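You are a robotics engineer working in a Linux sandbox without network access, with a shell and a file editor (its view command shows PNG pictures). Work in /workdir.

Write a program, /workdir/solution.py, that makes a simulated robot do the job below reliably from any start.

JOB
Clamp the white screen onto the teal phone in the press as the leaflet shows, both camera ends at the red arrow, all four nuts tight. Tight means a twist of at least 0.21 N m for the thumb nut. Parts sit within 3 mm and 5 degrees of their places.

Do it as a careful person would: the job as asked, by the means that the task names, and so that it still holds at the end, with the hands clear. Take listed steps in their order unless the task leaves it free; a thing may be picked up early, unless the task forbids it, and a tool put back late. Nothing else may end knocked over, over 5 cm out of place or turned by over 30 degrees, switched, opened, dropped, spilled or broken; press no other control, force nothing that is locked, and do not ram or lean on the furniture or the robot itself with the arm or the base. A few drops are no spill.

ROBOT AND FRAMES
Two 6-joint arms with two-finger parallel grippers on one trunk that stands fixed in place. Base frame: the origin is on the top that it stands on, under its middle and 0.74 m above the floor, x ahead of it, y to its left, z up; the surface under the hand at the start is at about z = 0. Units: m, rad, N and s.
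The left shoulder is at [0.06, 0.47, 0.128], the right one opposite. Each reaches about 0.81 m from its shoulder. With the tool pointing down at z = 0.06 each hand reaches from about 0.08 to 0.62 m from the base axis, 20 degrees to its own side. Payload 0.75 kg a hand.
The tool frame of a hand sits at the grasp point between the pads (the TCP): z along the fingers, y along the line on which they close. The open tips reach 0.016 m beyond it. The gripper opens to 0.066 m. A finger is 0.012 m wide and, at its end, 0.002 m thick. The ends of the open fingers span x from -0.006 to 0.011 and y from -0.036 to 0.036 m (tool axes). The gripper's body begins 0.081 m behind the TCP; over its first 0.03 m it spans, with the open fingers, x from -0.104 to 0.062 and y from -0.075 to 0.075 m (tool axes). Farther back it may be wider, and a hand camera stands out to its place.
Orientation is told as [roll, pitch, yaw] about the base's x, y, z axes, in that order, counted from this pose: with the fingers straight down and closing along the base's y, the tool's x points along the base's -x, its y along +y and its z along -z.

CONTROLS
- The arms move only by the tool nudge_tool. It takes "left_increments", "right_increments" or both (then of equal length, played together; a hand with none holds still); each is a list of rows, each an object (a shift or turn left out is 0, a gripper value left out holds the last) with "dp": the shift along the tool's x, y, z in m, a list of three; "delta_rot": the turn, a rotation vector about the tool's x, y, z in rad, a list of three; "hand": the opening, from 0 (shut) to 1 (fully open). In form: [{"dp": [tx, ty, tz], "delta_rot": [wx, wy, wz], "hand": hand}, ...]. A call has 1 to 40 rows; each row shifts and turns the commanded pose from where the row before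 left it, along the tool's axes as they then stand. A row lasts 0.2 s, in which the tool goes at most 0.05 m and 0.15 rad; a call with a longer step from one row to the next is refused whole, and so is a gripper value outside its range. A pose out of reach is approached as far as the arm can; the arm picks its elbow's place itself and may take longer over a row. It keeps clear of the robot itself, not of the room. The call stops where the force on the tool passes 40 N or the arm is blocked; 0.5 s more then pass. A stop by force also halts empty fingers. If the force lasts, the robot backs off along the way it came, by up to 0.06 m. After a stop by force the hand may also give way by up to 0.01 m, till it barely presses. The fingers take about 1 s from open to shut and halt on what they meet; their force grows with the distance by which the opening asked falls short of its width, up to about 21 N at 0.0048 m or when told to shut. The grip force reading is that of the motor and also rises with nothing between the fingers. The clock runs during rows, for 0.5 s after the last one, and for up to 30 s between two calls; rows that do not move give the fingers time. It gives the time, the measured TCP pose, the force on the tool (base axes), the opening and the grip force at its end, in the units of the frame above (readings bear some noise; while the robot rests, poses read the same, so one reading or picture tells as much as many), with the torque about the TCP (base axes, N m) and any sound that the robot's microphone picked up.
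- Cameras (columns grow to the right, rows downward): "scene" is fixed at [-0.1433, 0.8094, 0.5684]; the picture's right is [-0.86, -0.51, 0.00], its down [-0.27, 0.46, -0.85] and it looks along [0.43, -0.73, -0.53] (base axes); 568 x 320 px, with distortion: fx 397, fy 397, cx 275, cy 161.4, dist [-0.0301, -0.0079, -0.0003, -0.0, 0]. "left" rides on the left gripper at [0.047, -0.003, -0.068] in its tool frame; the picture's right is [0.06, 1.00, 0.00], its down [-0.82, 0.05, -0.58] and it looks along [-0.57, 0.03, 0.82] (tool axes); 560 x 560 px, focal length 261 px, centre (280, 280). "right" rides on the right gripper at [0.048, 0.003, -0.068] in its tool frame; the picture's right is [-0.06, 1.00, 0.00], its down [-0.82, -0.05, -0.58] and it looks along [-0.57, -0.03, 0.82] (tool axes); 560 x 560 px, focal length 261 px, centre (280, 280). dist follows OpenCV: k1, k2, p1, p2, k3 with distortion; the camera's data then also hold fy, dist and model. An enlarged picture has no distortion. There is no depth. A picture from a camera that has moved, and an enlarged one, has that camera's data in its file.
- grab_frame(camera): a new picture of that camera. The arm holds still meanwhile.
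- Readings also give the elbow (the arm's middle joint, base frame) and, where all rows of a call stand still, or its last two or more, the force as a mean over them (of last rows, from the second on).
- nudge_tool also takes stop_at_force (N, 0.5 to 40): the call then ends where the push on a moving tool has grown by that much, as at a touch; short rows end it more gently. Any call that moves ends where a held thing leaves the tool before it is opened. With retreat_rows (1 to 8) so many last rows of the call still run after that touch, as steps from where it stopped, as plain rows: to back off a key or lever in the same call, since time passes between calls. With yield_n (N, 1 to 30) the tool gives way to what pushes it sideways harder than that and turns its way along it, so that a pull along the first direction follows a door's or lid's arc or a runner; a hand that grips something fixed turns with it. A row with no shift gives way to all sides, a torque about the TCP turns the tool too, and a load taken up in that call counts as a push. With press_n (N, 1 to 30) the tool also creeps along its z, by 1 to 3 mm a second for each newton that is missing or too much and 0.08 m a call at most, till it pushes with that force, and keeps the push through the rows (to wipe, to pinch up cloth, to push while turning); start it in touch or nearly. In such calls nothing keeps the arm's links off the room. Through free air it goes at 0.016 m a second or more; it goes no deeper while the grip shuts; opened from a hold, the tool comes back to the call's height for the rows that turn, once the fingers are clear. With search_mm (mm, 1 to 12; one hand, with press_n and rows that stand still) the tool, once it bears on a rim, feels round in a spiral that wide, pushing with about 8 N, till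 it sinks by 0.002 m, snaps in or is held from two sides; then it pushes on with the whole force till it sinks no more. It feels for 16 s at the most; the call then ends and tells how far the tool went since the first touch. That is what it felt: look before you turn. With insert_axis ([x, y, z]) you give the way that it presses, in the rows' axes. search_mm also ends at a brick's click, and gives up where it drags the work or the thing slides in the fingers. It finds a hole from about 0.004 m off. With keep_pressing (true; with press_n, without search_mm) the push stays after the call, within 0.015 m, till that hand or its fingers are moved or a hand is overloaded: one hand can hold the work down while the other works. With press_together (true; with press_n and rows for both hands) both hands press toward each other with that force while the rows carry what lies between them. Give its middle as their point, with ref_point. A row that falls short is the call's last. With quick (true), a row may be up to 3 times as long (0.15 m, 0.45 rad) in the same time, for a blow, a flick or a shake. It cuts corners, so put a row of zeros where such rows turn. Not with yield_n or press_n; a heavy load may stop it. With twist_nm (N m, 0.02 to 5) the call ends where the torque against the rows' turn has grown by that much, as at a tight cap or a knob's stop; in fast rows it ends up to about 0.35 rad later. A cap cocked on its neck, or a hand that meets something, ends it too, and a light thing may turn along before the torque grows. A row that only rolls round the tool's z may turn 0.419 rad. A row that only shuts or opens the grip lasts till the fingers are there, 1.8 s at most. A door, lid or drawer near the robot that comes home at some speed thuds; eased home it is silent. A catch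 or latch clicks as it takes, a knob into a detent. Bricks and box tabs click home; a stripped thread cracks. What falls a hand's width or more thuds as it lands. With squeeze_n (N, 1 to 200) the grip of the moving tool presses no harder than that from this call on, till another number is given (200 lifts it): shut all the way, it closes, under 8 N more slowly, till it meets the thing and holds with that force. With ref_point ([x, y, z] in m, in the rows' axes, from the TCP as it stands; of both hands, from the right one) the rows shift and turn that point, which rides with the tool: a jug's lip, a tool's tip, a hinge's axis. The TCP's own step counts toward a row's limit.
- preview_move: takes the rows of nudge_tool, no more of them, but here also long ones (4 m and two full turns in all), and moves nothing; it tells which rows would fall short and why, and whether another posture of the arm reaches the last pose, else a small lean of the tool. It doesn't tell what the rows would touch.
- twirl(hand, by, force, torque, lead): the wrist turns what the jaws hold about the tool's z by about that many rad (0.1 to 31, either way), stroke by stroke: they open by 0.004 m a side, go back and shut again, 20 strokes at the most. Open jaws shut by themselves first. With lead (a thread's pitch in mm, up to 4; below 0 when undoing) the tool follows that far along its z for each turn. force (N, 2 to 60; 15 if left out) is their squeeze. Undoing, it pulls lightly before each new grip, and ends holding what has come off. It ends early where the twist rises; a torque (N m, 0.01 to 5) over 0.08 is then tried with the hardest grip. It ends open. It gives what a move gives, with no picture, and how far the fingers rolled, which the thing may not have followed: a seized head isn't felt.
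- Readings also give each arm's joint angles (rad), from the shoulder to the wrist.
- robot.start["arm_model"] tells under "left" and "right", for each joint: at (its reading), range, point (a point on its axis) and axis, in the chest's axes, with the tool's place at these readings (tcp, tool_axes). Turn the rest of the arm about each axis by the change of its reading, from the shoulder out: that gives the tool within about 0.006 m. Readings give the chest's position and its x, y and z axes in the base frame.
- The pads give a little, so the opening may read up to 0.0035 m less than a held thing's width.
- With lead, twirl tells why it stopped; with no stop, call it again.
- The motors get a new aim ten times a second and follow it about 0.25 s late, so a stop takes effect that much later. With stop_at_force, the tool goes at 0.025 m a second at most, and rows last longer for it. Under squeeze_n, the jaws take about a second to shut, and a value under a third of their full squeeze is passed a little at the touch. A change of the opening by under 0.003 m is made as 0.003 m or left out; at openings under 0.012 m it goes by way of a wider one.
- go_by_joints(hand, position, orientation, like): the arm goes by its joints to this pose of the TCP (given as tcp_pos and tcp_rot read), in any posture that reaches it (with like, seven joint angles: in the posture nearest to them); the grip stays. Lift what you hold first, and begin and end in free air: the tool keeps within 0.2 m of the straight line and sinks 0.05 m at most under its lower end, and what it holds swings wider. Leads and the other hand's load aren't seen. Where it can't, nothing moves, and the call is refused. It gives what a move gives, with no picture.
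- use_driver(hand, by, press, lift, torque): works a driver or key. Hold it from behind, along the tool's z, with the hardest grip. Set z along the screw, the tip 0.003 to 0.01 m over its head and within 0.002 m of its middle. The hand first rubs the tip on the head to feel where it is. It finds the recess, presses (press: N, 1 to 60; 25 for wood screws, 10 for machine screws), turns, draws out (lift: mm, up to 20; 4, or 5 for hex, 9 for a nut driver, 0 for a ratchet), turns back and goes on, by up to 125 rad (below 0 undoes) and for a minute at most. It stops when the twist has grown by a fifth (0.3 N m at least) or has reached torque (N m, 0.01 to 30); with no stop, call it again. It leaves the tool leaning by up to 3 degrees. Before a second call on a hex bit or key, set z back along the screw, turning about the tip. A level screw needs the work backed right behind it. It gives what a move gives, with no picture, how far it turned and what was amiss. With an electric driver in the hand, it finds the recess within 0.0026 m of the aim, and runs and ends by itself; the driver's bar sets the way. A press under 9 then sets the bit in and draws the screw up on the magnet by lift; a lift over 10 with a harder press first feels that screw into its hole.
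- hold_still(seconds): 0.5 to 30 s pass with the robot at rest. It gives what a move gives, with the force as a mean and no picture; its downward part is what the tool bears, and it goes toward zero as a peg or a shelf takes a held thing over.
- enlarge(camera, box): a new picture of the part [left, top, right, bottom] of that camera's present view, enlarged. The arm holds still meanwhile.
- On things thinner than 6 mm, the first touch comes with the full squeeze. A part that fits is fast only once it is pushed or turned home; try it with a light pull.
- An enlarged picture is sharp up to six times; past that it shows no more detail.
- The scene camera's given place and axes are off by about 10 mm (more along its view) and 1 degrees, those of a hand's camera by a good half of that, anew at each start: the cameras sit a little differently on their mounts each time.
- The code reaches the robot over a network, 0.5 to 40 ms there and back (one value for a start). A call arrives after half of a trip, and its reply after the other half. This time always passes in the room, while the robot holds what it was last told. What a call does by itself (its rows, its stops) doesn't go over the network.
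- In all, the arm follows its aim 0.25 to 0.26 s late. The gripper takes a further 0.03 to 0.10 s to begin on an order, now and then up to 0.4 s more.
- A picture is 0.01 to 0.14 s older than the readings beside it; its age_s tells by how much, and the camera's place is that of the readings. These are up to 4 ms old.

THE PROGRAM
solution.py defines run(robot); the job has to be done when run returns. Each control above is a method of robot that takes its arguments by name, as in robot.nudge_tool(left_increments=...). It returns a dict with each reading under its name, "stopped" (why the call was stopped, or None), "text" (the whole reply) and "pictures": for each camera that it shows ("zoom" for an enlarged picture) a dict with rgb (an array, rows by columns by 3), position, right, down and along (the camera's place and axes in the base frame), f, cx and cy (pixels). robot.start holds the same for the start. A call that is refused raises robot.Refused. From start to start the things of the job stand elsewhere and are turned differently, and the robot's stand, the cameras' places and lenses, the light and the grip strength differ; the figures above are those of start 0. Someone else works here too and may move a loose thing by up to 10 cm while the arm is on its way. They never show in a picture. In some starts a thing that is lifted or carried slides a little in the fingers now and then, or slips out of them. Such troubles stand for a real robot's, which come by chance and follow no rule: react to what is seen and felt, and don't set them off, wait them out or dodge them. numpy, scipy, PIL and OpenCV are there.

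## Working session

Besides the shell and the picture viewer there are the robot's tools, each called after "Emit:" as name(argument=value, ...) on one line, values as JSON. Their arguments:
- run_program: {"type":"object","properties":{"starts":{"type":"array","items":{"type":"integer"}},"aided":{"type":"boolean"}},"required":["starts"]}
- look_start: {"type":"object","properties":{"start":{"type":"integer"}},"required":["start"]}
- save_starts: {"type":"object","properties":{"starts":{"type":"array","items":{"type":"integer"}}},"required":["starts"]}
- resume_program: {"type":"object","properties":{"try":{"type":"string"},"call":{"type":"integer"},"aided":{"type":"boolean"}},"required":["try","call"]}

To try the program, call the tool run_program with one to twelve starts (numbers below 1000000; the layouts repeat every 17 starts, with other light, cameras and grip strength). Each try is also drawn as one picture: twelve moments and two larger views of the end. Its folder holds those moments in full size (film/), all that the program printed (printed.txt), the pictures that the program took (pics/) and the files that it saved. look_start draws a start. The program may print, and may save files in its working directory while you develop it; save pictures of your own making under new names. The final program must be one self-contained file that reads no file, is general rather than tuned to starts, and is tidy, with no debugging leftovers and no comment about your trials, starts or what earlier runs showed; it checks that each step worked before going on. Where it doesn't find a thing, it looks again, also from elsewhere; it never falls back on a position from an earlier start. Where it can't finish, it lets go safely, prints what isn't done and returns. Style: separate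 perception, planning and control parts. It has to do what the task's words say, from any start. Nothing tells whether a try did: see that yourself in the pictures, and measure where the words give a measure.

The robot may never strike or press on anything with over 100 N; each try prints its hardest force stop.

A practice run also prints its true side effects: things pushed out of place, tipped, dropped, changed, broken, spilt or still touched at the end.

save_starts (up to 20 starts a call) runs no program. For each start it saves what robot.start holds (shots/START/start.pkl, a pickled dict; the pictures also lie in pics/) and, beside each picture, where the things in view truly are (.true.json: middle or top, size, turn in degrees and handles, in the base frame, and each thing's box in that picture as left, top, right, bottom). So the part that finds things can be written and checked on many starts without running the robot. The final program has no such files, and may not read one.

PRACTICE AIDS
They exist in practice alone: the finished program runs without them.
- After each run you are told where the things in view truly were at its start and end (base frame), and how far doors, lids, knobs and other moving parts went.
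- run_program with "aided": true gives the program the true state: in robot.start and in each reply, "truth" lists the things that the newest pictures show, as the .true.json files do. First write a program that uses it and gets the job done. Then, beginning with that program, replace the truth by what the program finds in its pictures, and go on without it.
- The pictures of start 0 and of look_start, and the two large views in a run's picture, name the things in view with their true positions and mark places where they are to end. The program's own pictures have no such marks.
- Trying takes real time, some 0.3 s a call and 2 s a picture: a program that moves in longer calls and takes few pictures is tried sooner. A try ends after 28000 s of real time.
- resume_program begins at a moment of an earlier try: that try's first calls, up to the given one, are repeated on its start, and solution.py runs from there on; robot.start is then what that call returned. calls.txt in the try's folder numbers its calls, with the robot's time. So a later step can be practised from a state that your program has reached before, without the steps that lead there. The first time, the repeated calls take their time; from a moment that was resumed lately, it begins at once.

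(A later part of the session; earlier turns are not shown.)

```bash
cd /workdir; cp -r src src_054; python dev/final.py tmp/final.py; awk 'length>100{print FILENAME": "FNR": "$0}' tmp/final.py; cat src/a_geometry.py src/b_things.py
```

```text
2962 lines; over 100: 2 ; over 105: 0
tmp/final.py: 1426:         for start in (place, *(levelled(place) @ from_twist((0, 0, 0, *lean, 0)) for lean in leans)):
tmp/final.py: 1695:         choice, depth = self.fingertips_at(point, [part]), proud.max() + (10 if kind is PLATE else 6)
"""Loads the screen press as its leaflet shows and tightens the four thumb nuts.

The file has five parts: geometry, the things of the job, perception, planning and control,
followed by the job itself. Lengths are in millimetres and angles in radians; a pose is a
4 x 4 matrix, and a twist is a shift followed by a rotation vector.
"""
import itertools
from contextlib import contextmanager, suppress
from dataclasses import dataclass

import cv2
import numpy as np
from scipy.spatial import ConvexHull
from scipy.spatial.transform import Rotation

inv = np.linalg.inv
norm = np.linalg.norm


class Trouble(Exception):
    """A step did not work out."""


# ======================================================================================
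# Geometry
# ======================================================================================

def rot_y(angle):
    c, s = np.cos(angle), np.sin(angle)
    return np.array([[c, 0, s], [0, 1, 0], [-s, 0, c]])


def rot_z(angle):
    c, s = np.cos(angle), np.sin(angle)
    return np.array([[c, -s, 0], [s, c, 0], [0, 0, 1]])


def pose(position=(0, 0, 0), rotation=None):
    result = np.eye(4)
    result[:3, 3] = position
    if rotation is not None:
        result[:3, :3] = rotation
    return result


def level_pose(x, y, z=0.0, yaw=0.0):
    return pose((x, y, z), rot_z(yaw))


def from_twist(twist):
    return pose(twist[:3], cv2.Rodrigues(np.asarray(twist[3:], float))[0])


def to_twist(matrix):
    return np.r_[matrix[:3, 3], Rotation.from_matrix(matrix[:3, :3]).as_rotvec()]


def transform(matrix, points):
    return np.asarray(points) @ matrix[:3, :3].T + matrix[:3, 3]


def shifted(matrix, offset):
    return pose(matrix[:3, 3] + offset, matrix[:3, :3])


def raised(matrix, height):
    return shifted(matrix, (0, 0, height))


def yaw_of(matrix):
    return np.arctan2(matrix[1, 0], matrix[0, 0])


def tilt_of(matrix):
    return np.arccos(np.clip(matrix[2, 2], -1, 1))


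def levelled(matrix, height=None):
    x, y, z = matrix[:3, 3]
    return level_pose(x, y, z if height is None else height, yaw_of(matrix))


def unit(vector):
    return vector / max(norm(vector), 1e-9)


def wrap(angle, period=2 * np.pi):
    return (angle + period / 2) % period - period / 2


def at_height(spots, height):
    return np.c_[spots, np.full(len(spots), height)]


def circle(radius, count, centre=(0, 0)):
    angles = np.arange(count) * 2 * np.pi / count
    return np.c_[np.cos(angles), np.sin(angles)] * radius + centre


def rectangle(x0, x1, y0, y1):
    return np.array([[x1, y1], [x0, y1], [x0, y0], [x1, y0]], float)


def rounded_rectangle(half_x, half_y, radius):
    return np.array([[sx * (half_x - radius) + radius * np.cos(a),
                      sy * (half_y - radius) + radius * np.sin(a)]
                     for k, (sx, sy) in enumerate(CORNERS)
                     for a in np.linspace(k, k + 1, 4) * np.pi / 2])


CORNERS = ((1, 1), (-1, 1), (-1, -1), (1, -1))
FINGERS_DOWN = np.diag([-1.0, 1.0, -1.0])


def tool_axes(yaw, tilt=0.0):
    """The tool pointing down and facing `yaw`, with its tips swung ahead by `tilt`."""
    return rot_z(yaw) @ rot_y(-tilt) @ FINGERS_DOWN


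class Linkage:
    """The nominal kinematics of one arm, with the elbow up and the wrist unflipped."""

    UPPER_ARM, ELBOW_BEND, FOREARM, HAND = 305.85, 0.19595, 300.0, 199.7
    LOW = np.array([-3.054, -1.815, 0.035, -3.054, -1.83, -3.054])
    HIGH = np.array([3.054, 1.22, 3.1, 3.054, 2.199, 3.054])

    def __init__(self, shoulder):
        self.shoulder = np.asarray(shoulder, float)

    def points(self, q):
        """The elbow, the wrist centre and the tool's pose."""
        waist = rot_z(q[0])
        forearm = waist @ rot_y(q[1] + q[2])
        tool = forearm @ rot_z(q[3]) @ rot_y(q[4]) @ rot_z(q[5])
        elbow = self.shoulder + self.UPPER_ARM * (waist @ rot_y(q[1] + self.ELBOW_BEND))[:, 2]
        wrist = elbow + self.FOREARM * forearm[:, 2]
        return elbow, wrist, pose(wrist + self.HAND * tool[:, 2], tool)

    def forward(self, q):
        return self.points(q)[2]

    def inverse(self, tool):
        """The joint angles for a tool pose, or None when it is out of reach."""
        wrist = tool[:3, 3] - self.HAND * tool[:3, 2] - self.shoulder
        a, b = self.UPPER_ARM, self.FOREARM
        cosine = (wrist @ wrist - a * a - b * b) / (2 * a * b)
        if abs(cosine) > 1:
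            return None
        bend = np.arccos(cosine)
        waist = np.arctan2(wrist[1], wrist[0])
        lean = (np.arctan2(np.hypot(*wrist[:2]), wrist[2])
                - np.arctan2(b * np.sin(bend), a + b * np.cos(bend)))
        rest = (rot_z(waist) @ rot_y(lean + bend)).T @ tool[:3, :3]
        return np.array([waist, lean - self.ELBOW_BEND, bend + self.ELBOW_BEND,
                         np.arctan2(rest[1, 2], rest[0, 2]), tilt_of(rest),
                         np.arctan2(rest[2, 1], -rest[2, 0])])

    def gravity_torques(self, q, weights=(8, 8, 9, 0)):
        """What the weights of upper arm, forearm, hand and load put on joints 2 to 5, in N m."""
        elbow, wrist, tool = self.points(q)
        centres = np.array([0.3 * self.shoulder + 0.7 * elbow, 0.45 * elbow + 0.55 * wrist,
                            wrist + 90 * tool[:3, 2], tool[:3, 3]])
        weights = np.outer(weights, [0, 0, -0.001])
        forearm = rot_z(q[0]) @ rot_y(q[1] + q[2])
        joints = ((self.shoulder, forearm[:, 1], 0), (elbow, forearm[:, 1], 1),
                  (wrist, forearm[:, 2], 2), (wrist, (forearm @ rot_z(q[3]))[:, 1], 2))
        return np.array([np.cross(centres[k:] - point, weights[k:]).sum(0) @ axis
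                         for point, axis, k in joints])


# ======================================================================================
# The things of the job: what they look like and where they belong
# ======================================================================================

OTHER, TABLE, LIGHT, SLATE, BLACK, BLUE, CYAN, TEAL, RED, YELLOW, HIDDEN = range(11)

BASE_TOP, STUD_TOP, STUD_RADIUS = 17.5, 56.0, 3.95
STUD = np.array([86.1, 46.05])
POCKET, POCKET_DEPTH = np.array([58.35, 25.35]), 5.6
BLOCK_HEIGHT, SLEEVE_HEIGHT, PLATE_THICKNESS = 24.0, 21.0, 10.0
NUT_HEIGHT, HUB_HEIGHT = 15.0, 4.93
HEAD_MIDDLE = (0, 0, (NUT_HEIGHT + HUB_HEIGHT) / 2)
PLATE_SEAT, NUT_SEAT, PITCH, REST_HEIGHT = 39.0, 49.0, 1.25, 11.0
ARROW = np.array([(-83, -6), (-83, -2), (-83, 2), (-83, 6), (-87, -3.5), (-87, 0), (-87, 3.5),
                  (-91, 0)])
SHOULDERS = {"left": (60, 470, 128), "right": (60, -470, 128)}


class Shape:
    """A rigid thing as edges, patches of colour and convex solids, in its own frame.

    `faint` edges show only where they lie on the thing's silhouette.
    """

    def __init__(self):
        self.edges, self.faint = np.zeros((0, 6)), np.zeros((0, 6))
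        self.patches = np.zeros((0, 3))
        self.colours = np.zeros(0, int)
        self.rods = []
        self.solids = []
        self.corners = np.zeros((0, 3))

    def line(self, start, end, count, margin=0.1):
        start, way = np.array(start, float), np.subtract(end, start)
        points = start + np.outer(np.linspace(margin, 1 - margin, count), way)
        self.edges = np.r_[self.edges, np.c_[points, np.tile(unit(way), (count, 1))]]

    def loop(self, outline, z, count, margin=0.15):
        for start, end in zip(outline, np.roll(outline, 1, 0)):
            self.line((*start, z), (*end, z), count, margin)

    def border(self, x0, x1, y0, y1, z, radius, counts):
        """The straight stretches of a rectangle with rounded corners."""
        for y in (y0, y1):
            self.line((x0 + radius, y, z), (x1 - radius, y, z), counts[0], 0.02)
        for x in (x0, x1):
            self.line((x, y0 + radius, z), (x, y1 - radius, z), counts[1], 0.02)

    def ring(self, radius, z, count, centre=(0, 0)):
        out = circle(1, count)
        self.edges = np.r_[self.edges, np.c_[out * radius + centre, np.full(count, z),
                                             -out[:, 1], out[:, 0], np.zeros(count)]]

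    def fade_edges(self):
        """Makes faint all the edges that were given so far."""
        self.faint, self.edges = self.edges, self.edges[:0]

    def rod(self, radius, start, end, count):
        """A cylinder, whose two outlines depend on where it is seen from."""
        self.rods.append((radius, np.linspace(start, end, count), unit(np.subtract(end, start))))

    def paint(self, colour, places, z):
        places = np.reshape(places, (-1, 2))
        self.patches = np.r_[self.patches, at_height(places, z)]
        self.colours = np.r_[self.colours, np.full(len(places), colour)]

    def solid(self, corners):
        planes = ConvexHull(corners).equations
        self.solids.append(planes[np.unique(planes.round(5), axis=0, return_index=True)[1]])
        self.corners = np.r_[self.corners, corners]

    def prism(self, outline, z0, z1):
        self.solid([(*point, z) for point in outline for z in (z0, z1)])

    def edges_from(self, eye):
        rows = [self.edges]
        if len(self.faint):
            rays = self.faint[:, :3] - eye
            aside = np.cross(rays, self.faint[:, 3:])
            aside *= 0.05 / norm(aside, axis=1, keepdims=True)
            one, other = (self.hides(eye, eye + 2 * (rays + way), 0) for way in (aside, -aside))
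            rows.append(self.faint[one != other])
        for radius, axis, along in self.rods:
            aside = np.cross(along, eye - axis[0])
            half = np.arccos(radius / max(norm(aside), radius))
            for way in (1, -1):
                out = np.cos(half) * np.cross(unit(aside), along) + way * np.sin(half) * unit(aside)
                rows.append(np.c_[axis + radius * out, np.tile(along, (len(axis), 1))])
        return np.vstack(rows)

    def hides(self, eye, points, margin):
        """Which points the solids, grown by `margin`, hide from the eye."""
        hidden = np.zeros(len(points), bool)
        for planes in self.solids:
            near = planes[:, :3] @ eye + planes[:, 3] - margin
            far = points @ planes[:, :3].T + planes[:, 3] - margin
            cut = near / np.where(abs(near - far) < 1e-9, 1e-9, near - far)
            enter = np.where((near > 0) & (far <= 0), cut, 0).max(1)
            leave = np.where((near <= 0) & (far > 0), cut, 1).min(1)
            hidden |= (enter < leave) & ~((near > 0) & (far > 0)).any(1)
        return hidden

    def distance(self, points):
        """A lower bound on each point's distance from the solids, negative inside."""
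        return np.min([(points @ planes[:, :3].T + planes[:, 3]).max(1)
                       for planes in self.solids], axis=0)


def grid(xs, ys):
    return np.array(list(itertools.product(xs, ys)), float)


def stud_shape():
    shape = Shape()
    shape.ring(3.0, STUD_TOP, 20)
    shape.rod(STUD_RADIUS, (0, 0, STUD_TOP - 8), (0, 0, STUD_TOP - 1.5), 8)
    shape.prism(circle(STUD_RADIUS, 12), BASE_TOP, STUD_TOP - 1)
    return shape


def base_shape():
    shape = Shape()
    shape.border(-102, 102, -64, 64, BASE_TOP, 7, (36, 22))
    half = 12.35
    inner, outer = POCKET - half, POCKET + half
    for corner in CORNERS:
        pocket = rectangle(-half, half, -half, half) + POCKET * corner
        shape.loop(pocket, BASE_TOP, 6)
        shape.loop(pocket, BASE_TOP - POCKET_DEPTH, 4, 0.2)
        shape.rod(STUD_RADIUS, (*STUD * corner, BASE_TOP + 5), (*STUD * corner, STUD_TOP - 4), 6)
        shape.ring(3.0, STUD_TOP, 8, STUD * corner)
        shape.prism(circle(STUD_RADIUS, 8, STUD * corner), BASE_TOP, STUD_TOP - 1)
    shape.loop([(-98.7, 0), (-79.85, 13.65), (-79.85, -13.65)], BASE_TOP, 7)
    shape.prism(rounded_rectangle(102, 64, 7), 0, BASE_TOP - POCKET_DEPTH)
    for strip in ((-102, 102, outer[1], 64), (-102, 102, -64, -outer[1]),
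                  (-102, 102, -inner[1], inner[1]), (-102, -outer[0], -64, 64),
                  (outer[0], 102, -64, 64), (-inner[0], inner[0], -64, 64)):
        shape.prism(rectangle(*strip), 0, BASE_TOP)
    shape.paint(SLATE, grid(np.linspace(-68, 68, 7), (-59, -43, 0, 43, 59)), BASE_TOP)
    shape.paint(SLATE, grid((-96, -78, 78, 96), (-28, 28)), BASE_TOP)
    shape.paint(SLATE, grid((80, 88, 96), (-6, 6)), BASE_TOP)
    shape.paint(RED, ARROW, BASE_TOP)
    return shape


def block_shape():
    shape = Shape()
    half, wall, lip, foot = 12.0, 3.95, 6.35, 0.7
    top, floor, bevel = BLOCK_HEIGHT, 5.55, BLOCK_HEIGHT - 2.4
    shape.loop([(half, half), (-half, half), (-half, lip), (lip, lip), (lip, -half),
                (half, -half)], top, 6)
    for z in (bevel, floor):
        shape.line((-half, wall, z), (wall, wall, z), 6)
        shape.line((wall, -half, z), (wall, wall, z), 6)
    shape.line((-half, -half, floor), (wall, -half, floor), 6)
    shape.line((-half, -half, floor), (-half, wall, floor), 6)
    for x, y, z0, z1 in ((half, half, foot, top), (-half, half, foot, top),
                         (half, -half, foot, top), (-half, wall, floor, bevel),
                         (wall, -half, floor, bevel)):
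        shape.line((x, y, z0), (x, y, z1), 6, 0.15)
    shape.line((-half, -half, foot), (-half, -half, floor), 2, 0.3)
    shape.loop(rectangle(-half, half, -half, half), foot, 7)
    shape.loop((half - foot) * rectangle(-1, 1, -1, 1), 0, 7)
    shape.prism(rectangle(-half, half, -half, half), 0, floor)
    profile = ((half, 0), (half, top), (lip, top), (wall, bevel), (wall, 0))
    shape.solid([(u, side, z) for u, z in profile for side in (-half, half)])
    shape.solid([(side, u, z) for u, z in profile for side in (-half, half)])
    shape.paint(BLUE, [(9, t) for t in (-9, -3, 3, 9)] + [(t, 9) for t in (-9, -3, 3)], top)
    shape.paint(BLUE, grid((-9, -4, 1), (-9, -4, 1)), floor)
    shape.paint(BLUE, grid((-8, 0, 8), (-8, 0, 8)), 0)
    for z in (4, 12, 20):
        shape.paint(BLUE, [(half, -8), (half, 8), (-8, half), (8, half), (-half, 8),
                           (8, -half)], z)
    return shape


def sleeve_shape():
    shape = Shape()
    for z in (0, SLEEVE_HEIGHT):
        shape.ring(8.95, z, 30)
        shape.ring(4.5, z, 18)
        shape.paint(LIGHT, circle(6.7, 10), z)
        shape.paint(BLACK, circle(0.8, 3), z)
    shape.rod(8.95, (0, 0, 2), (0, 0, SLEEVE_HEIGHT - 2), 9)
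    shape.prism(circle(8.95, 30), 0, SLEEVE_HEIGHT)
    return shape


def nut_shape():
    shape = Shape()
    for corner in circle(14, 12):
        shape.line((*corner, HUB_HEIGHT), (*corner, NUT_HEIGHT), 5, 0.15)
    for corner in circle(8, 24):
        shape.line((*corner, 0), (*corner, HUB_HEIGHT), 3, 0.25)
    shape.loop(circle(8, 24), 0, 1, 0.5)
    shape.fade_edges()
    for z in (HUB_HEIGHT, NUT_HEIGHT):
        shape.loop(circle(14, 12), z, 4, 0.2)
    for z in (0, NUT_HEIGHT):
        shape.ring(4.29, z, 18)
    shape.prism(circle(14, 12), HUB_HEIGHT, NUT_HEIGHT)
    shape.prism(circle(8, 24), 0, HUB_HEIGHT)
    shape.paint(YELLOW, np.r_[circle(11.5, 12), circle(7, 6)], NUT_HEIGHT)
    shape.paint(YELLOW, circle(11.5, 12), HUB_HEIGHT)
    shape.paint(YELLOW, circle(14, 12), 10)
    return shape


def plate_shape():
    shape = Shape()
    top = PLATE_THICKNESS
    shape.border(-100, 100, -60, 60, top - 0.7, 3, (36, 22))
    for corner in CORNERS:
        shape.ring(4.9, top, 12, STUD * corner)
    shape.prism(rectangle(-100, 100, -60, 60), 0, top - 0.7)
    shape.solid([(*point, z) for z, inset in ((top, 1), (13, 0), (36.6, 0), (39, 1), (40, 3.3))
                 for point in rounded_rectangle(28 - inset, 10 - inset, 6 - inset)])
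    for (sx, sy), z in zip(CORNERS, (13.2, 13.2, 36.6, 36.6)):
        shape.rod(6, (22 * sx, 4 * sy, 16), (22 * sx, 4 * sy, 34), 4)
        shape.rod(3.3, (24.7 * sx, -4, z), (24.7 * sx, 4, z), 8)
        shape.rod(3.3, (-21, 6.7 * sx, z), (21, 6.7 * sx, z), 6)
    shape.prism(circle(14, 8), top, top + 4)
    shape.paint(LIGHT, grid(np.linspace(-70, 70, 6), (-54, -34, 34, 54)), top)
    shape.paint(LIGHT, grid((-94, -74, -54, 54, 74, 94), (-22, 0, 22)), top)
    shape.paint(BLACK, grid(np.linspace(-18, 18, 6), (-2, 2)), 40)
    return shape


def closed_press_shape():
    """What is to be seen of the press once its plate is on."""
    shape = Shape()
    top = PLATE_SEAT + PLATE_THICKNESS
    shape.border(-100, 100, -60, 60, top - 0.7, 3, (30, 18))
    shape.border(-102, 102, -64, 64, BASE_TOP, 7, (30, 18))
    shape.prism(rectangle(-100, 100, -60, 60), PLATE_SEAT, top - 0.7)
    shape.prism(rounded_rectangle(102, 64, 7), 0, BASE_TOP)
    for corner in CORNERS:
        shape.ring(3.0, STUD_TOP, 10, STUD * corner)
        shape.rod(STUD_RADIUS, (*STUD * corner, top + 1), (*STUD * corner, STUD_TOP - 2), 4)
    shape.paint(LIGHT, grid(np.linspace(-60, 60, 6), (-54, -34, 34, 54)), top)
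    return shape


def flat_shape(thickness, colour=None, width=58.0):
    shape, half = Shape(), width / 2
    shape.border(-62, 62, -half, half, thickness, 7.3, (24, 14))
    shape.border(-62, 62, -half, half, 0, 7.3, (12, 7))
    shape.prism(rounded_rectangle(62, half, 7.3), 0, thickness)
    if colour is not None:
        shape.paint(colour, grid(np.linspace(-57, 57, 9), (-25, -9, 9, 25)), thickness)
    return shape


def phone_shape():
    top = 6.5
    shape = flat_shape(top)
    shape.border(-23.5, 44.7, -22.6, 11.5, top, 3, (14, 8))
    shape.line((-52.3, -20, top), (-52.3, 20, top), 8)
    shape.line((-28, 22.7, top), (44, 22.7, top), 12)
    shape.paint(BLACK, grid(np.linspace(-19, 40, 6), (-18, -6, 7)), top)
    shape.paint(TEAL, grid((-44, -37, -30), (-17, -6, 6, 17)), top)
    shape.paint(YELLOW, grid((53,), (-11, -6, 0, 5, 10)), top)
    return shape


def bezel_shape():
    top = 2.0
    shape = Shape()
    for z in (0, top):
        shape.border(-62, 62, -29, 29, z, 7.3, (20, 12))
        shape.border(-59, 59, -26, 26, z, 5, (20, 12))
    shape.fade_edges()
    for strip in ((-58, 58, 26, 29), (-58, 58, -29, -26), (59, 62, -25, 25),
                  (-62, -59, -25, 25)):
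        shape.prism(rectangle(*strip), 0, top)
    shape.paint(BLACK, grid(np.linspace(-52, 52, 10), (-27.5, 27.5)), top)
    shape.paint(BLACK, grid((-60.5, 60.5), np.linspace(-19, 19, 6)), top)
    return shape


def screen_shape():
    top = 3.0
    shape = flat_shape(top)
    shape.border(-48, 52, -26, 26, top, 2, (18, 12))
    shape.paint(BLACK, grid(np.linspace(-26, 46, 4), (-16, 16)), top)
    shape.paint(LIGHT, grid((57,), np.linspace(-20, 20, 7)), top)
    shape.paint(LIGHT, grid((-50.5, -59), (-20, -10, 10, 20)), top)
    shape.paint(RED, grid((-44, -38), (15, 22)), top)
    return shape


def leaflet_shape():
    """An A3 board that leans back, with its origin in the middle of its lower edge."""
    def face(across, up):
        return np.array([up * np.sin(0.475), 210 - across, up * np.cos(0.475)])
    shape = Shape()
    for across in (0, 420):
        shape.line(face(across, 0), face(across, 298), 24, 0.03)
    for up in (0, 298):
        shape.line(face(0, up), face(420, up), 36, 0.03)
    margin = np.r_[grid(range(10, 420, 25), (10,)), grid((8, 412), range(30, 290, 40))]
    for colour, spots in ((LIGHT, margin), (RED, grid((248, 260, 272), (224, 230))),
                          (YELLOW, grid((246, 258, 270), (143, 150))),
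                          (YELLOW, grid((348, 360, 372), (127, 133)))):
        for spot in spots:
            shape.paint(colour, face(*spot)[:2], face(*spot)[2])
    shape.paint(TABLE, grid((-12,), range(-200, 201, 25)), 0)
    shape.solid([face(across, up) + (depth, 0, 0) for across, up in grid((0, 420), (0, 298))
                 for depth in (0, 5)] + [(170, 210, 0), (170, -210, 0)])
    return shape


def stand_shape():
    """The robot's own post and the feet of its arms."""
    shape = Shape()
    shape.prism(circle(55, 12), 0, 700)
    for shoulder in SHOULDERS.values():
        for radius, height in ((108, 22), (78, 100), (62, 170)):
            shape.prism(circle(radius, 12, shoulder[:2]), 0, height)
    return shape


def mat_shape():
    shape = Shape()
    shape.prism(rectangle(-148, 148, -130, 130), 0, 1.5)
    shape.loop(rectangle(-148, 148, -130, 130), 0, 24, 0.02)
    return shape


FINGER_TIP, PAD_CENTRE = 16.13, 2.3


def finger_corners(gap, side):
    """The corners of one finger's hull in the tool frame, from the tip backward."""
    sections = ((0, -2.54, 7.13, 0, 2.25), (38, -16.3, 14.8, 3.85, 18.7),
                (75, -30, 32, 7.6, 28))
    return np.array([(x, side * (gap / 2 + y), FINGER_TIP - back)
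                     for back, x0, x1, y0, y1 in sections for x in (x0, x1) for y in (y0, y1)])


def fingers_shape(gap):
    """The outlines that the two fingers show to their hand's camera."""
    shape = Shape()
    for side in (1, -1):
        mirror, shift = np.array([1, side, 1]), np.array([0, gap / 2, FINGER_TIP])
        back, front, outer = shift + [[-2.54, 0.02, 0], [7.13, 0.08, 0], [7.13, 2.245, 0]]
        for start, end, count in ((back, back + 52 * np.array([-0.363, 0.101, -1]), 20),
                                  (back, front, 8),
                                  (outer, outer + 37 * np.array([0.202, 0.434, -1]), 16)):
            shape.line(start * mirror, end * mirror, count)
        for depth in (2, 6, 10, 14):
            shape.paint(BLACK, [(x, side * (gap / 2 + 0.1 * depth)) for x in (0, 5)],
                        FINGER_TIP - depth)
    return shape


@dataclass(eq=False)
class Kind:
    """One sort of thing.

    `period` is the turn after which it looks the same (0 for a round thing), `anchor` a point
    on its top with the colour seen there, and `rest` the height of what it lies on at first.
    """
    name: str
    shape: Shape
    period: float = 0.0
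    anchor: tuple = None
    rest: float = 0.0

    def __post_init__(self):
        corners = self.shape.corners
        self.radius = norm(corners[:, :2], axis=1).max()
        self.height = corners[:, 2].max()
        self.middle = np.array([0, 0, self.height / 2])
        step = np.clip(self.radius / 8, 5, 12)
        span = np.arange(-self.radius - 12, self.radius + 12, step)
        spots = at_height(grid(span, span), 1.0)
        spots = spots[abs(self.shape.distance(spots + self.middle * (self.radius < 30)) - 10) < 4]
        self.surroundings = spots[::1 + len(spots) // 40]
        self.outline = np.r_[corners, self.shape.edges[::2, :3], self.shape.faint[::2, :3]]

    def spin(self, shift, most=0.12):
        """The turn about its own axis that moves its rim by `shift`, if that can be seen."""
        return min(most, shift / self.radius) if self.period else 0.0

    def bottom(self, place):
        return transform(place, self.shape.corners)[:, 2].min()

    def top(self, place):
        return transform(place, self.shape.corners)[:, 2].max()

    def set_at(self, point, rotation):
        """The pose with this rotation in which the thing stands on a point of a level surface."""
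        place = pose(point - rotation @ self.middle, rotation)
        return raised(place, point[2] - self.bottom(place))

    def foot(self, place):
        """The point on which the thing stands at this pose."""
        return np.r_[transform(place, self.middle)[:2], self.bottom(place)]


TURN = 2 * np.pi
STAND = Kind("robot's stand", stand_shape())
LEAFLET = Kind("leaflet", leaflet_shape())
MAT = Kind("mat", mat_shape())
BASE = Kind("press base", base_shape(), TURN, ((0, 0, BASE_TOP), SLATE))
BLOCK = Kind("corner block", block_shape(), TURN, ((0, 0, 12), BLUE))
PAD = Kind("silicone pad", flat_shape(4.0, RED), TURN / 2, ((0, 0, 4), RED), REST_HEIGHT)
PHONE = Kind("phone", phone_shape(), TURN, ((-37, 0, 6.5), TEAL), REST_HEIGHT)
BEZEL = Kind("bezel", bezel_shape(), TURN / 2, ((0, 27.5, 2), BLACK), REST_HEIGHT)
SCREEN = Kind("screen", screen_shape(), TURN, ((-41, 18, 3), RED), REST_HEIGHT)
CUSHION = Kind("cushion", flat_shape(6.0, YELLOW), TURN / 2, ((0, 0, 6), YELLOW), REST_HEIGHT)
SLEEVE = Kind("sleeve", sleeve_shape(), 0.0, ((6.7, 0, SLEEVE_HEIGHT), LIGHT))
PLATE = Kind("pressure plate", plate_shape(), TURN / 2, ((0, 0, 40), BLACK))
NUT = Kind("thumb nut", nut_shape(), TURN / 12, ((9, 0, NUT_HEIGHT), YELLOW))
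CLOSED_PRESS, STUD_END = closed_press_shape(), stud_shape()
FLATS = (PAD, PHONE, BEZEL, SCREEN, CUSHION)
SMALL = (BLOCK, NUT, SLEEVE)


def held_shape(kind, gap):
    """A thing's shape between fingers that read this gap; they squash the soft ones."""
    soft = kind in (PAD, CUSHION)
    return flat_shape(kind.height, kind.anchor[1], gap + 0.8) if soft else kind.shape


def attitudes(kind):
    """The rotations in which a thing that has fallen may come to lie."""
    on_side, upside_down = rot_y(TURN / 4), rot_y(TURN / 2)
    corner_up = rot_y(2.186) @ rot_z(3 * TURN / 8)
    tippings = {BLOCK: [*(on_side @ rot_z(k * TURN / 4) for k in range(4)), upside_down, corner_up],
                NUT: [way @ rot_z(TURN / 24) for way in (rot_y(0.72), on_side, upside_down)],
                SLEEVE: [on_side]}
    return [np.eye(3), *tippings.get(kind, ())]


def at_rest(kind, rotation):
    """The nearest rotation in which a thing rests on a level surface."""
    up = rotation[2]
    if kind is BLOCK:
        up = max((attitude[2] for attitude in attitudes(kind)), key=up.dot)
    else:
        up = up * ((0, 0, 1) if abs(up[2]) > 0.5 else (1, 1, 0))
    return Rotation.align_vectors([(0, 0, 1)], [rotation @ up])[0].as_matrix() @ rotation


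def seats_of(kind):
    """Where the things of a kind belong, in the press's frame, whose arrow points along -x."""
    if kind is BLOCK:
        return [level_pose(*POCKET * corner, BASE_TOP - POCKET_DEPTH, k * TURN / 4)
                for k, corner in enumerate(CORNERS)]
    if kind in FLATS:
        return [level_pose(0, 0, BASE_TOP + sum(flat.height for flat in FLATS[:FLATS.index(kind)]))]
    if kind is PLATE:
        return [level_pose(0, 0, PLATE_SEAT)]
    height = BASE_TOP if kind is SLEEVE else NUT_SEAT
    return [level_pose(*STUD * corner, height) for corner in CORNERS]
```

```bash
cd /workdir; cat src/f_control.py; cat dev/hooks.py
```

```text
# ======================================================================================
# Control
# ======================================================================================

def tool_reading(reply, side):
    turn = Rotation.from_euler("xyz", reply[side + "_tcp_rot"]).as_matrix()
    return pose(1000 * np.array(reply[side + "_tcp_pos"]), turn @ FINGERS_DOWN)


def camera_reading(picture):
    left, _, right = np.linalg.svd(np.c_[picture["right"], picture["down"], picture["along"]])
    return pose(1000 * np.array(picture["position"]), left @ right)


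class Stopped(Trouble):
    """A move ended early."""


class Arm:
    """Moves one arm to true poses in spite of the friction in its soft joints.

    A joint comes to rest short of its aim by its friction band, so each is aimed that much
    beyond its goal, and higher by what it gives under the `load`. The robot takes only steps from
    its last aim, which it does not report; `aim` is the estimate of that, with the variance
    `doubt` for each joint.
    """

    BANDS = np.array([0.003, 0.007, 0.008, 0.003, 0.004, 0.005])
    BANDS_PER_TORQUE = np.array([0.0015, 0, 0, 0])
    GIVE_PER_TORQUE = np.array([0.0042, 0.006, 0.015, 0.015])

    def __init__(self, robot, side, calibration):
        self.robot, self.side, self.calibration = robot, side, calibration
        self.linkage = calibration.linkages[side]
        self.reply = self.q = self.gap = self.aim = self.doubt = None
        self.load = 0.0
        self.read(robot.start)
        self.take_aim_as_reached()

    def read(self, reply):
        self.reply = reply
        self.q = self.linkage.inverse(tool_reading(reply, self.side))
        self.gap = 1000 * reply[self.side + "_finger_gap"]

    def take_aim_as_reached(self):
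        self.aim, self.doubt = self.linkage.forward(self.q), np.full(6, 0.01 ** 2)

    def tool(self):
        return self.calibration.tool(self.side, self.q)

    def lead(self):
        return self.linkage.inverse(self.aim) - self.q

    def joints(self, tool):
        q = self.calibration.joints(self.side, tool)
        if q is None:
            raise Trouble(f"a pose is out of the {self.side} arm's reach")
        return q

    def send(self, rows, **options):
        for first in range(0, len(rows), 40):
            try:
                self.read(self.robot.nudge_tool(
                    **{self.side + "_increments": rows[first:first + 40]}, **options))
                short = "out of reach" in self.reply["text"] and "the arm fell short"
                reason = self.reply["stopped"] or short
            except self.robot.Refused as refusal:
                reason = f"a move was refused: {refusal}"
            if reason:
                self.take_aim_as_reached()
                raise Stopped(reason)

    def rows_to(self, q):
        """The rows that take the aim straight to these joint angles."""
        aim = self.linkage.forward(q)
        shift, turn = aim[:3, 3] - self.aim[:3, 3], to_twist(inv(self.aim) @ aim)[3:]
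        count = int(np.ceil(max(norm(shift) / 48, norm(turn) / 0.145, 1)))
        axes = [self.aim[:3, :3] @ cv2.Rodrigues(turn * k / count)[0] for k in range(count)]
        self.aim = aim
        return [{"dp": (shift @ axis / count / 1000).tolist(), "delta_rot": (turn / count).tolist()}
                for axis in axes]

    def friction(self, q):
        """The middle and the half width of the range of leads in which each joint stays put."""
        loaded = self.linkage.gravity_torques(q, (0, 0, 0, self.load))
        total = loaded + self.linkage.gravity_torques(q)
        return (np.r_[0, -self.GIVE_PER_TORQUE * loaded, 0],
                self.BANDS + np.r_[0, self.BANDS_PER_TORQUE * abs(total), 0])

    def lead_for(self, path):
        """The lead that brings the joints to the last of these angles, and which of them move."""
        middle, bands = self.friction(path[-1])
        ways = path[-1] - np.array([*path[::-1], self.q])
        heading = np.array([way[np.argmax(abs(way) > 2 * band) or -1]
                            for way, band in zip(ways.T, bands)])
        moving = abs(heading) > 0.001
        return np.where(moving, middle + bands * np.sign(heading),
                        self.lead().clip(middle - bands, middle + bands)), moving

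    def follow(self, path, gap=None, touching=False, **options):
        """Passes through these joint angles and comes to rest at the last.

        In free air the slack is taken up first, so that all joints set off together.
        """
        start, (lead, moving) = self.q, self.lead_for(path)
        leads = [self.lead_for(path[:k + 1])[0] for k in range(len(path))]
        aims = list(np.add(path, leads))
        if not touching and abs(leads[0] - self.lead()).max() > 0.012:
            aims.insert(0, start + leads[0])
        rows = [row for q in aims for row in self.rows_to(q)] + [{}]
        if gap is not None:
            rows[0]["hand"] = gap / WIDE_OPEN
        self.send(rows, **options)
        if not touching:
            middle, bands = self.friction(self.q)
            slid = moving & (abs(self.q - start) > 0.004)
            travel = norm((path[-1] - start) * (1, 2, 2, 1, 1, 1))
            self.doubt += (0.0015 * travel + 0.001) ** 2
            gain = np.where(slid, self.doubt / (self.doubt + (0.0012 + 0.2 * bands) ** 2), 0)
            likely = np.clip(self.lead() - gain * (self.lead() - lead),
                             middle - 1.8 * bands, middle + 1.8 * bands)
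            self.aim = self.linkage.forward(self.q + likely)
            self.doubt *= 1 - gain

    def glide(self, tool, step=12.0, **options):
        """Goes straight to a pose, by about `step` for each row."""
        start = self.tool()
        shift, turn = (tool - start)[:3, 3], to_twist(inv(start) @ tool)[3:]
        count = int(np.ceil(max(norm(shift) / step, norm(turn) / 0.1, 1)))
        tools = [shifted(start @ from_twist(np.r_[0, 0, 0, share * turn]), share * shift)
                 for share in np.linspace(0, 1, count + 1)[1:]]
        self.follow([self.joints(between) for between in tools], **options)

    def approach(self, tool, tolerance):
        """Comes down to a pose from above, anew while it ends farther off to a side than that."""
        for attempt in range(4):
            if attempt or norm((self.tool() - tool)[:3, 3] / (4, 4, 14)) > 1:
                self.glide(raised(tool, 8))
            self.glide(tool, 4.0)
            if norm((self.tool() - tool)[:2, 3]) < tolerance * (1 + attempt / 5):
                return

    def haul(self, tools):
        """Takes the hand through these poses against a load, aiming farther ahead while it lags."""
        ahead = np.zeros(3)
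        for tool in (*tools, *[tools[-1]] * 12):
            self.follow([self.joints(shifted(tool, ahead))], touching=True)
            lag = (tool - self.tool())[:3, 3]
            if tool is tools[-1] and norm(lag[:2]) < 2:
                return
            ahead += lag * min(0.5, 4 / norm(lag))

    def roll(self, angle, pitch=0.0, **options):
        """Turns the last joint alone, and follows a thread of this pitch along its axis."""
        angle = np.clip(self.q[5] + angle, -2.95, 2.95) - self.q[5]
        count, sink = int(abs(angle) / 0.4) + 1, pitch * angle / TURN
        self.aim = self.aim @ level_pose(0, 0, sink, angle)
        row = {"dp": [0, 0, sink / count / 1000], "delta_rot": [0, 0, angle / count]}
        self.send([row] * count + [{}], **options)

    def twist(self):
        """The torque with which the last joint turns the hand on, in N m."""
        return -tool_reading(self.reply, self.side)[:3, 2] @ self.reply[self.side + "_ft_torque"]

    def lift(self, height, step=12.0, **options):
        """Goes straight up by that much, or as far as the arm reaches."""
        for share in (1, 0.8, 0.6, 0.4):
            tool = raised(self.tool(), share * height)
            q = self.calibration.joints(self.side, tool)
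            if q is not None and q[2] > Linkage.ELBOW_BEND + 0.2:
                return self.glide(tool, step, **options)
        raise Trouble(f"the {self.side} arm cannot lift its hand")

    def feel_in(self, width, force):
        """Feels in a spiral for the opening under what the hand holds; True if it sank in."""
        down = (self.tool()[:3, :3].T @ (0, 0, -1)).tolist()
        try:
            self.send([{}] * 3, press_n=force, search_mm=width, insert_axis=down)
        except Stopped as stop:
            return "sank" in str(stop)
        self.take_aim_as_reached()
        return False

    def relax(self):
        """Takes the strain out of the joints, so that the hand stops leaning on what it holds."""
        self.send(self.rows_to(self.q) + [{}])

    def set_gap(self, gap, **options):
        self.send([{"hand": float(np.clip(gap / WIDE_OPEN, 0, 1))}, {}], **options)

    def shut(self):
        """Shuts the fingers and waits until they stand still."""
        before = np.inf
        while self.gap < before - 0.5:
            before = self.gap
            self.set_gap(0)

    def picture(self, box=None):
        """A view from the hand's camera at rest, enlarged to a box of pixels if one is given."""
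        self.send([{}])
        if box is None:
            picture = self.robot.grab_frame(camera=self.side)["pictures"][self.side]
        else:
            picture = self.robot.enlarge(camera=self.side, box=box)["pictures"]["zoom"]
        return View(picture, self.side, self.q, self.gap)


# ---- development hooks ----
import time, pickle, io, os, sys, traceback, base64, zlib
np.set_printoptions(precision=2, suppress=True, linewidth=200)
_LOG = []
_STATE = {"calls": 0, "time": 0.0, "out": None}


def note(*args):
    print("[%d %.0fs]" % (_STATE["calls"], _STATE["time"]), *[round(float(a), 2) if isinstance(a, float) else a for a in args], file=_STATE["out"] or sys.stdout, flush=True)


def show(s):
    return 'None' if s is None else 'sup %.2f col %.2f seen %.2f' % (s.support, s.colour, s.seen)


def error(a, b):
    return np.r_[(a - b)[:3, 3], np.degrees(Rotation.from_matrix(a[:3, :3] @ b[:3, :3].T).as_rotvec())]


class _Pickler(pickle.Pickler):
    def persistent_id(self, obj):
        if isinstance(obj, Kind):
            return obj.name
        if isinstance(obj, _Recorder):
            return "robot"
        if isinstance(obj, type) and obj in (Job, Arm, World, Planner, Calibration, Linkage, Part, Transfer):
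            return "class " + obj.__name__
        if isinstance(obj, np.ndarray) and obj.ndim == 3 and obj.dtype == np.uint8:
            return "rgb %d" % obj.shape[0]


def dump_job(job):
    f = io.BytesIO()
    _Pickler(f, 2).dump(job)
    return f.getvalue()


def load_job(data, robot):
    class U(pickle.Unpickler):
        def persistent_load(self, name):
            if name == "robot":
                return robot
            if name.startswith("class "):
                return globals()[name[6:]]
            if name.startswith("rgb "):
                return np.zeros((int(name[4:]),) * 2 + (3,), np.uint8)
            return [k for k in list(globals().values()) if isinstance(k, Kind) and k.name == name][0]
    job = U(io.BytesIO(data)).load()
    job.world.fixtures = dict(job.world.fixtures)
    return job


def checkpoint(job):
    if _STATE["out"]:
        open("ck_%d.pkl" % _STATE["calls"], "wb").write(dump_job(job))
    note("checkpoint")


def _slim(r):
    r = dict(r)
    r["pictures"] = {k: {**p, "rgb": cv2.imencode(".png", p["rgb"])[1].tobytes()} for k, p in (r.get("pictures") or {}).items()}
    return r


class _Recorder:
    def __init__(self, robot):
        self._robot, self.start, self.Refused = robot, robot.start, robot.Refused
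        self._file = open("log.pkl", "wb")
        pickle.dump(("start", {}, _slim(robot.start)), self._file)

    def __getattr__(self, name):
        def call(**kw):
            _STATE["calls"] += 1
            r = getattr(self._robot, name)(**kw)
            _STATE["time"] = r.get("time", _STATE["time"])
            if r.get("truth"):
                _STATE["truth"] = r["truth"]
            pickle.dump((name, kw, _slim(r)), self._file)
            self._file.flush()
            odd = [l for l in r["text"].split("\n") if any(w in l for w in ("sound", "reach", "left the")) and "stopped in" not in l]
            if odd or r["stopped"]:
                note("ODD", name, r["stopped"], odd)
            return r
        return call


_RESUME = None


def _main(job):
    job.work()


def run(robot):
    _STATE["out"] = open("out.txt", "w")
    robot = _Recorder(robot)
    began = time.time()
    try:
        if _RESUME:
            _STATE["calls"] = _RESUME[0]
            job = load_job(zlib.decompress(base64.b64decode(_RESUME[1])), robot)
        else:
            job = Job(robot)
        _main(job)
    except Exception:
        note(traceback.format_exc())
        print(traceback.format_exc().strip().split("\n")[-1])
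    note("end; real %.0f s, cpu %.0f s" % (time.time() - began, time.process_time()))


def truth(name, near=None):
    T = [t for t in _STATE.get("truth", []) if name in t["name"]]
    if near is not None:
        T.sort(key=lambda t: norm(np.array(t["centre"]) * 1e3 - near))
    return [(np.array(t["centre"]) * 1e3, t["yaw"], t["tilt"], t["foot_top_z"]) for t in T[:1]]


def brief(r):
    return [l for l in r["text"].split("\n") if not l.startswith(("left", "right_tcp", "right_joint", "right_elbow", "right_wrist", "right_f", "right_g", "chest", "time"))]
Arm.load = 0.0
Job.unchecked = None
```

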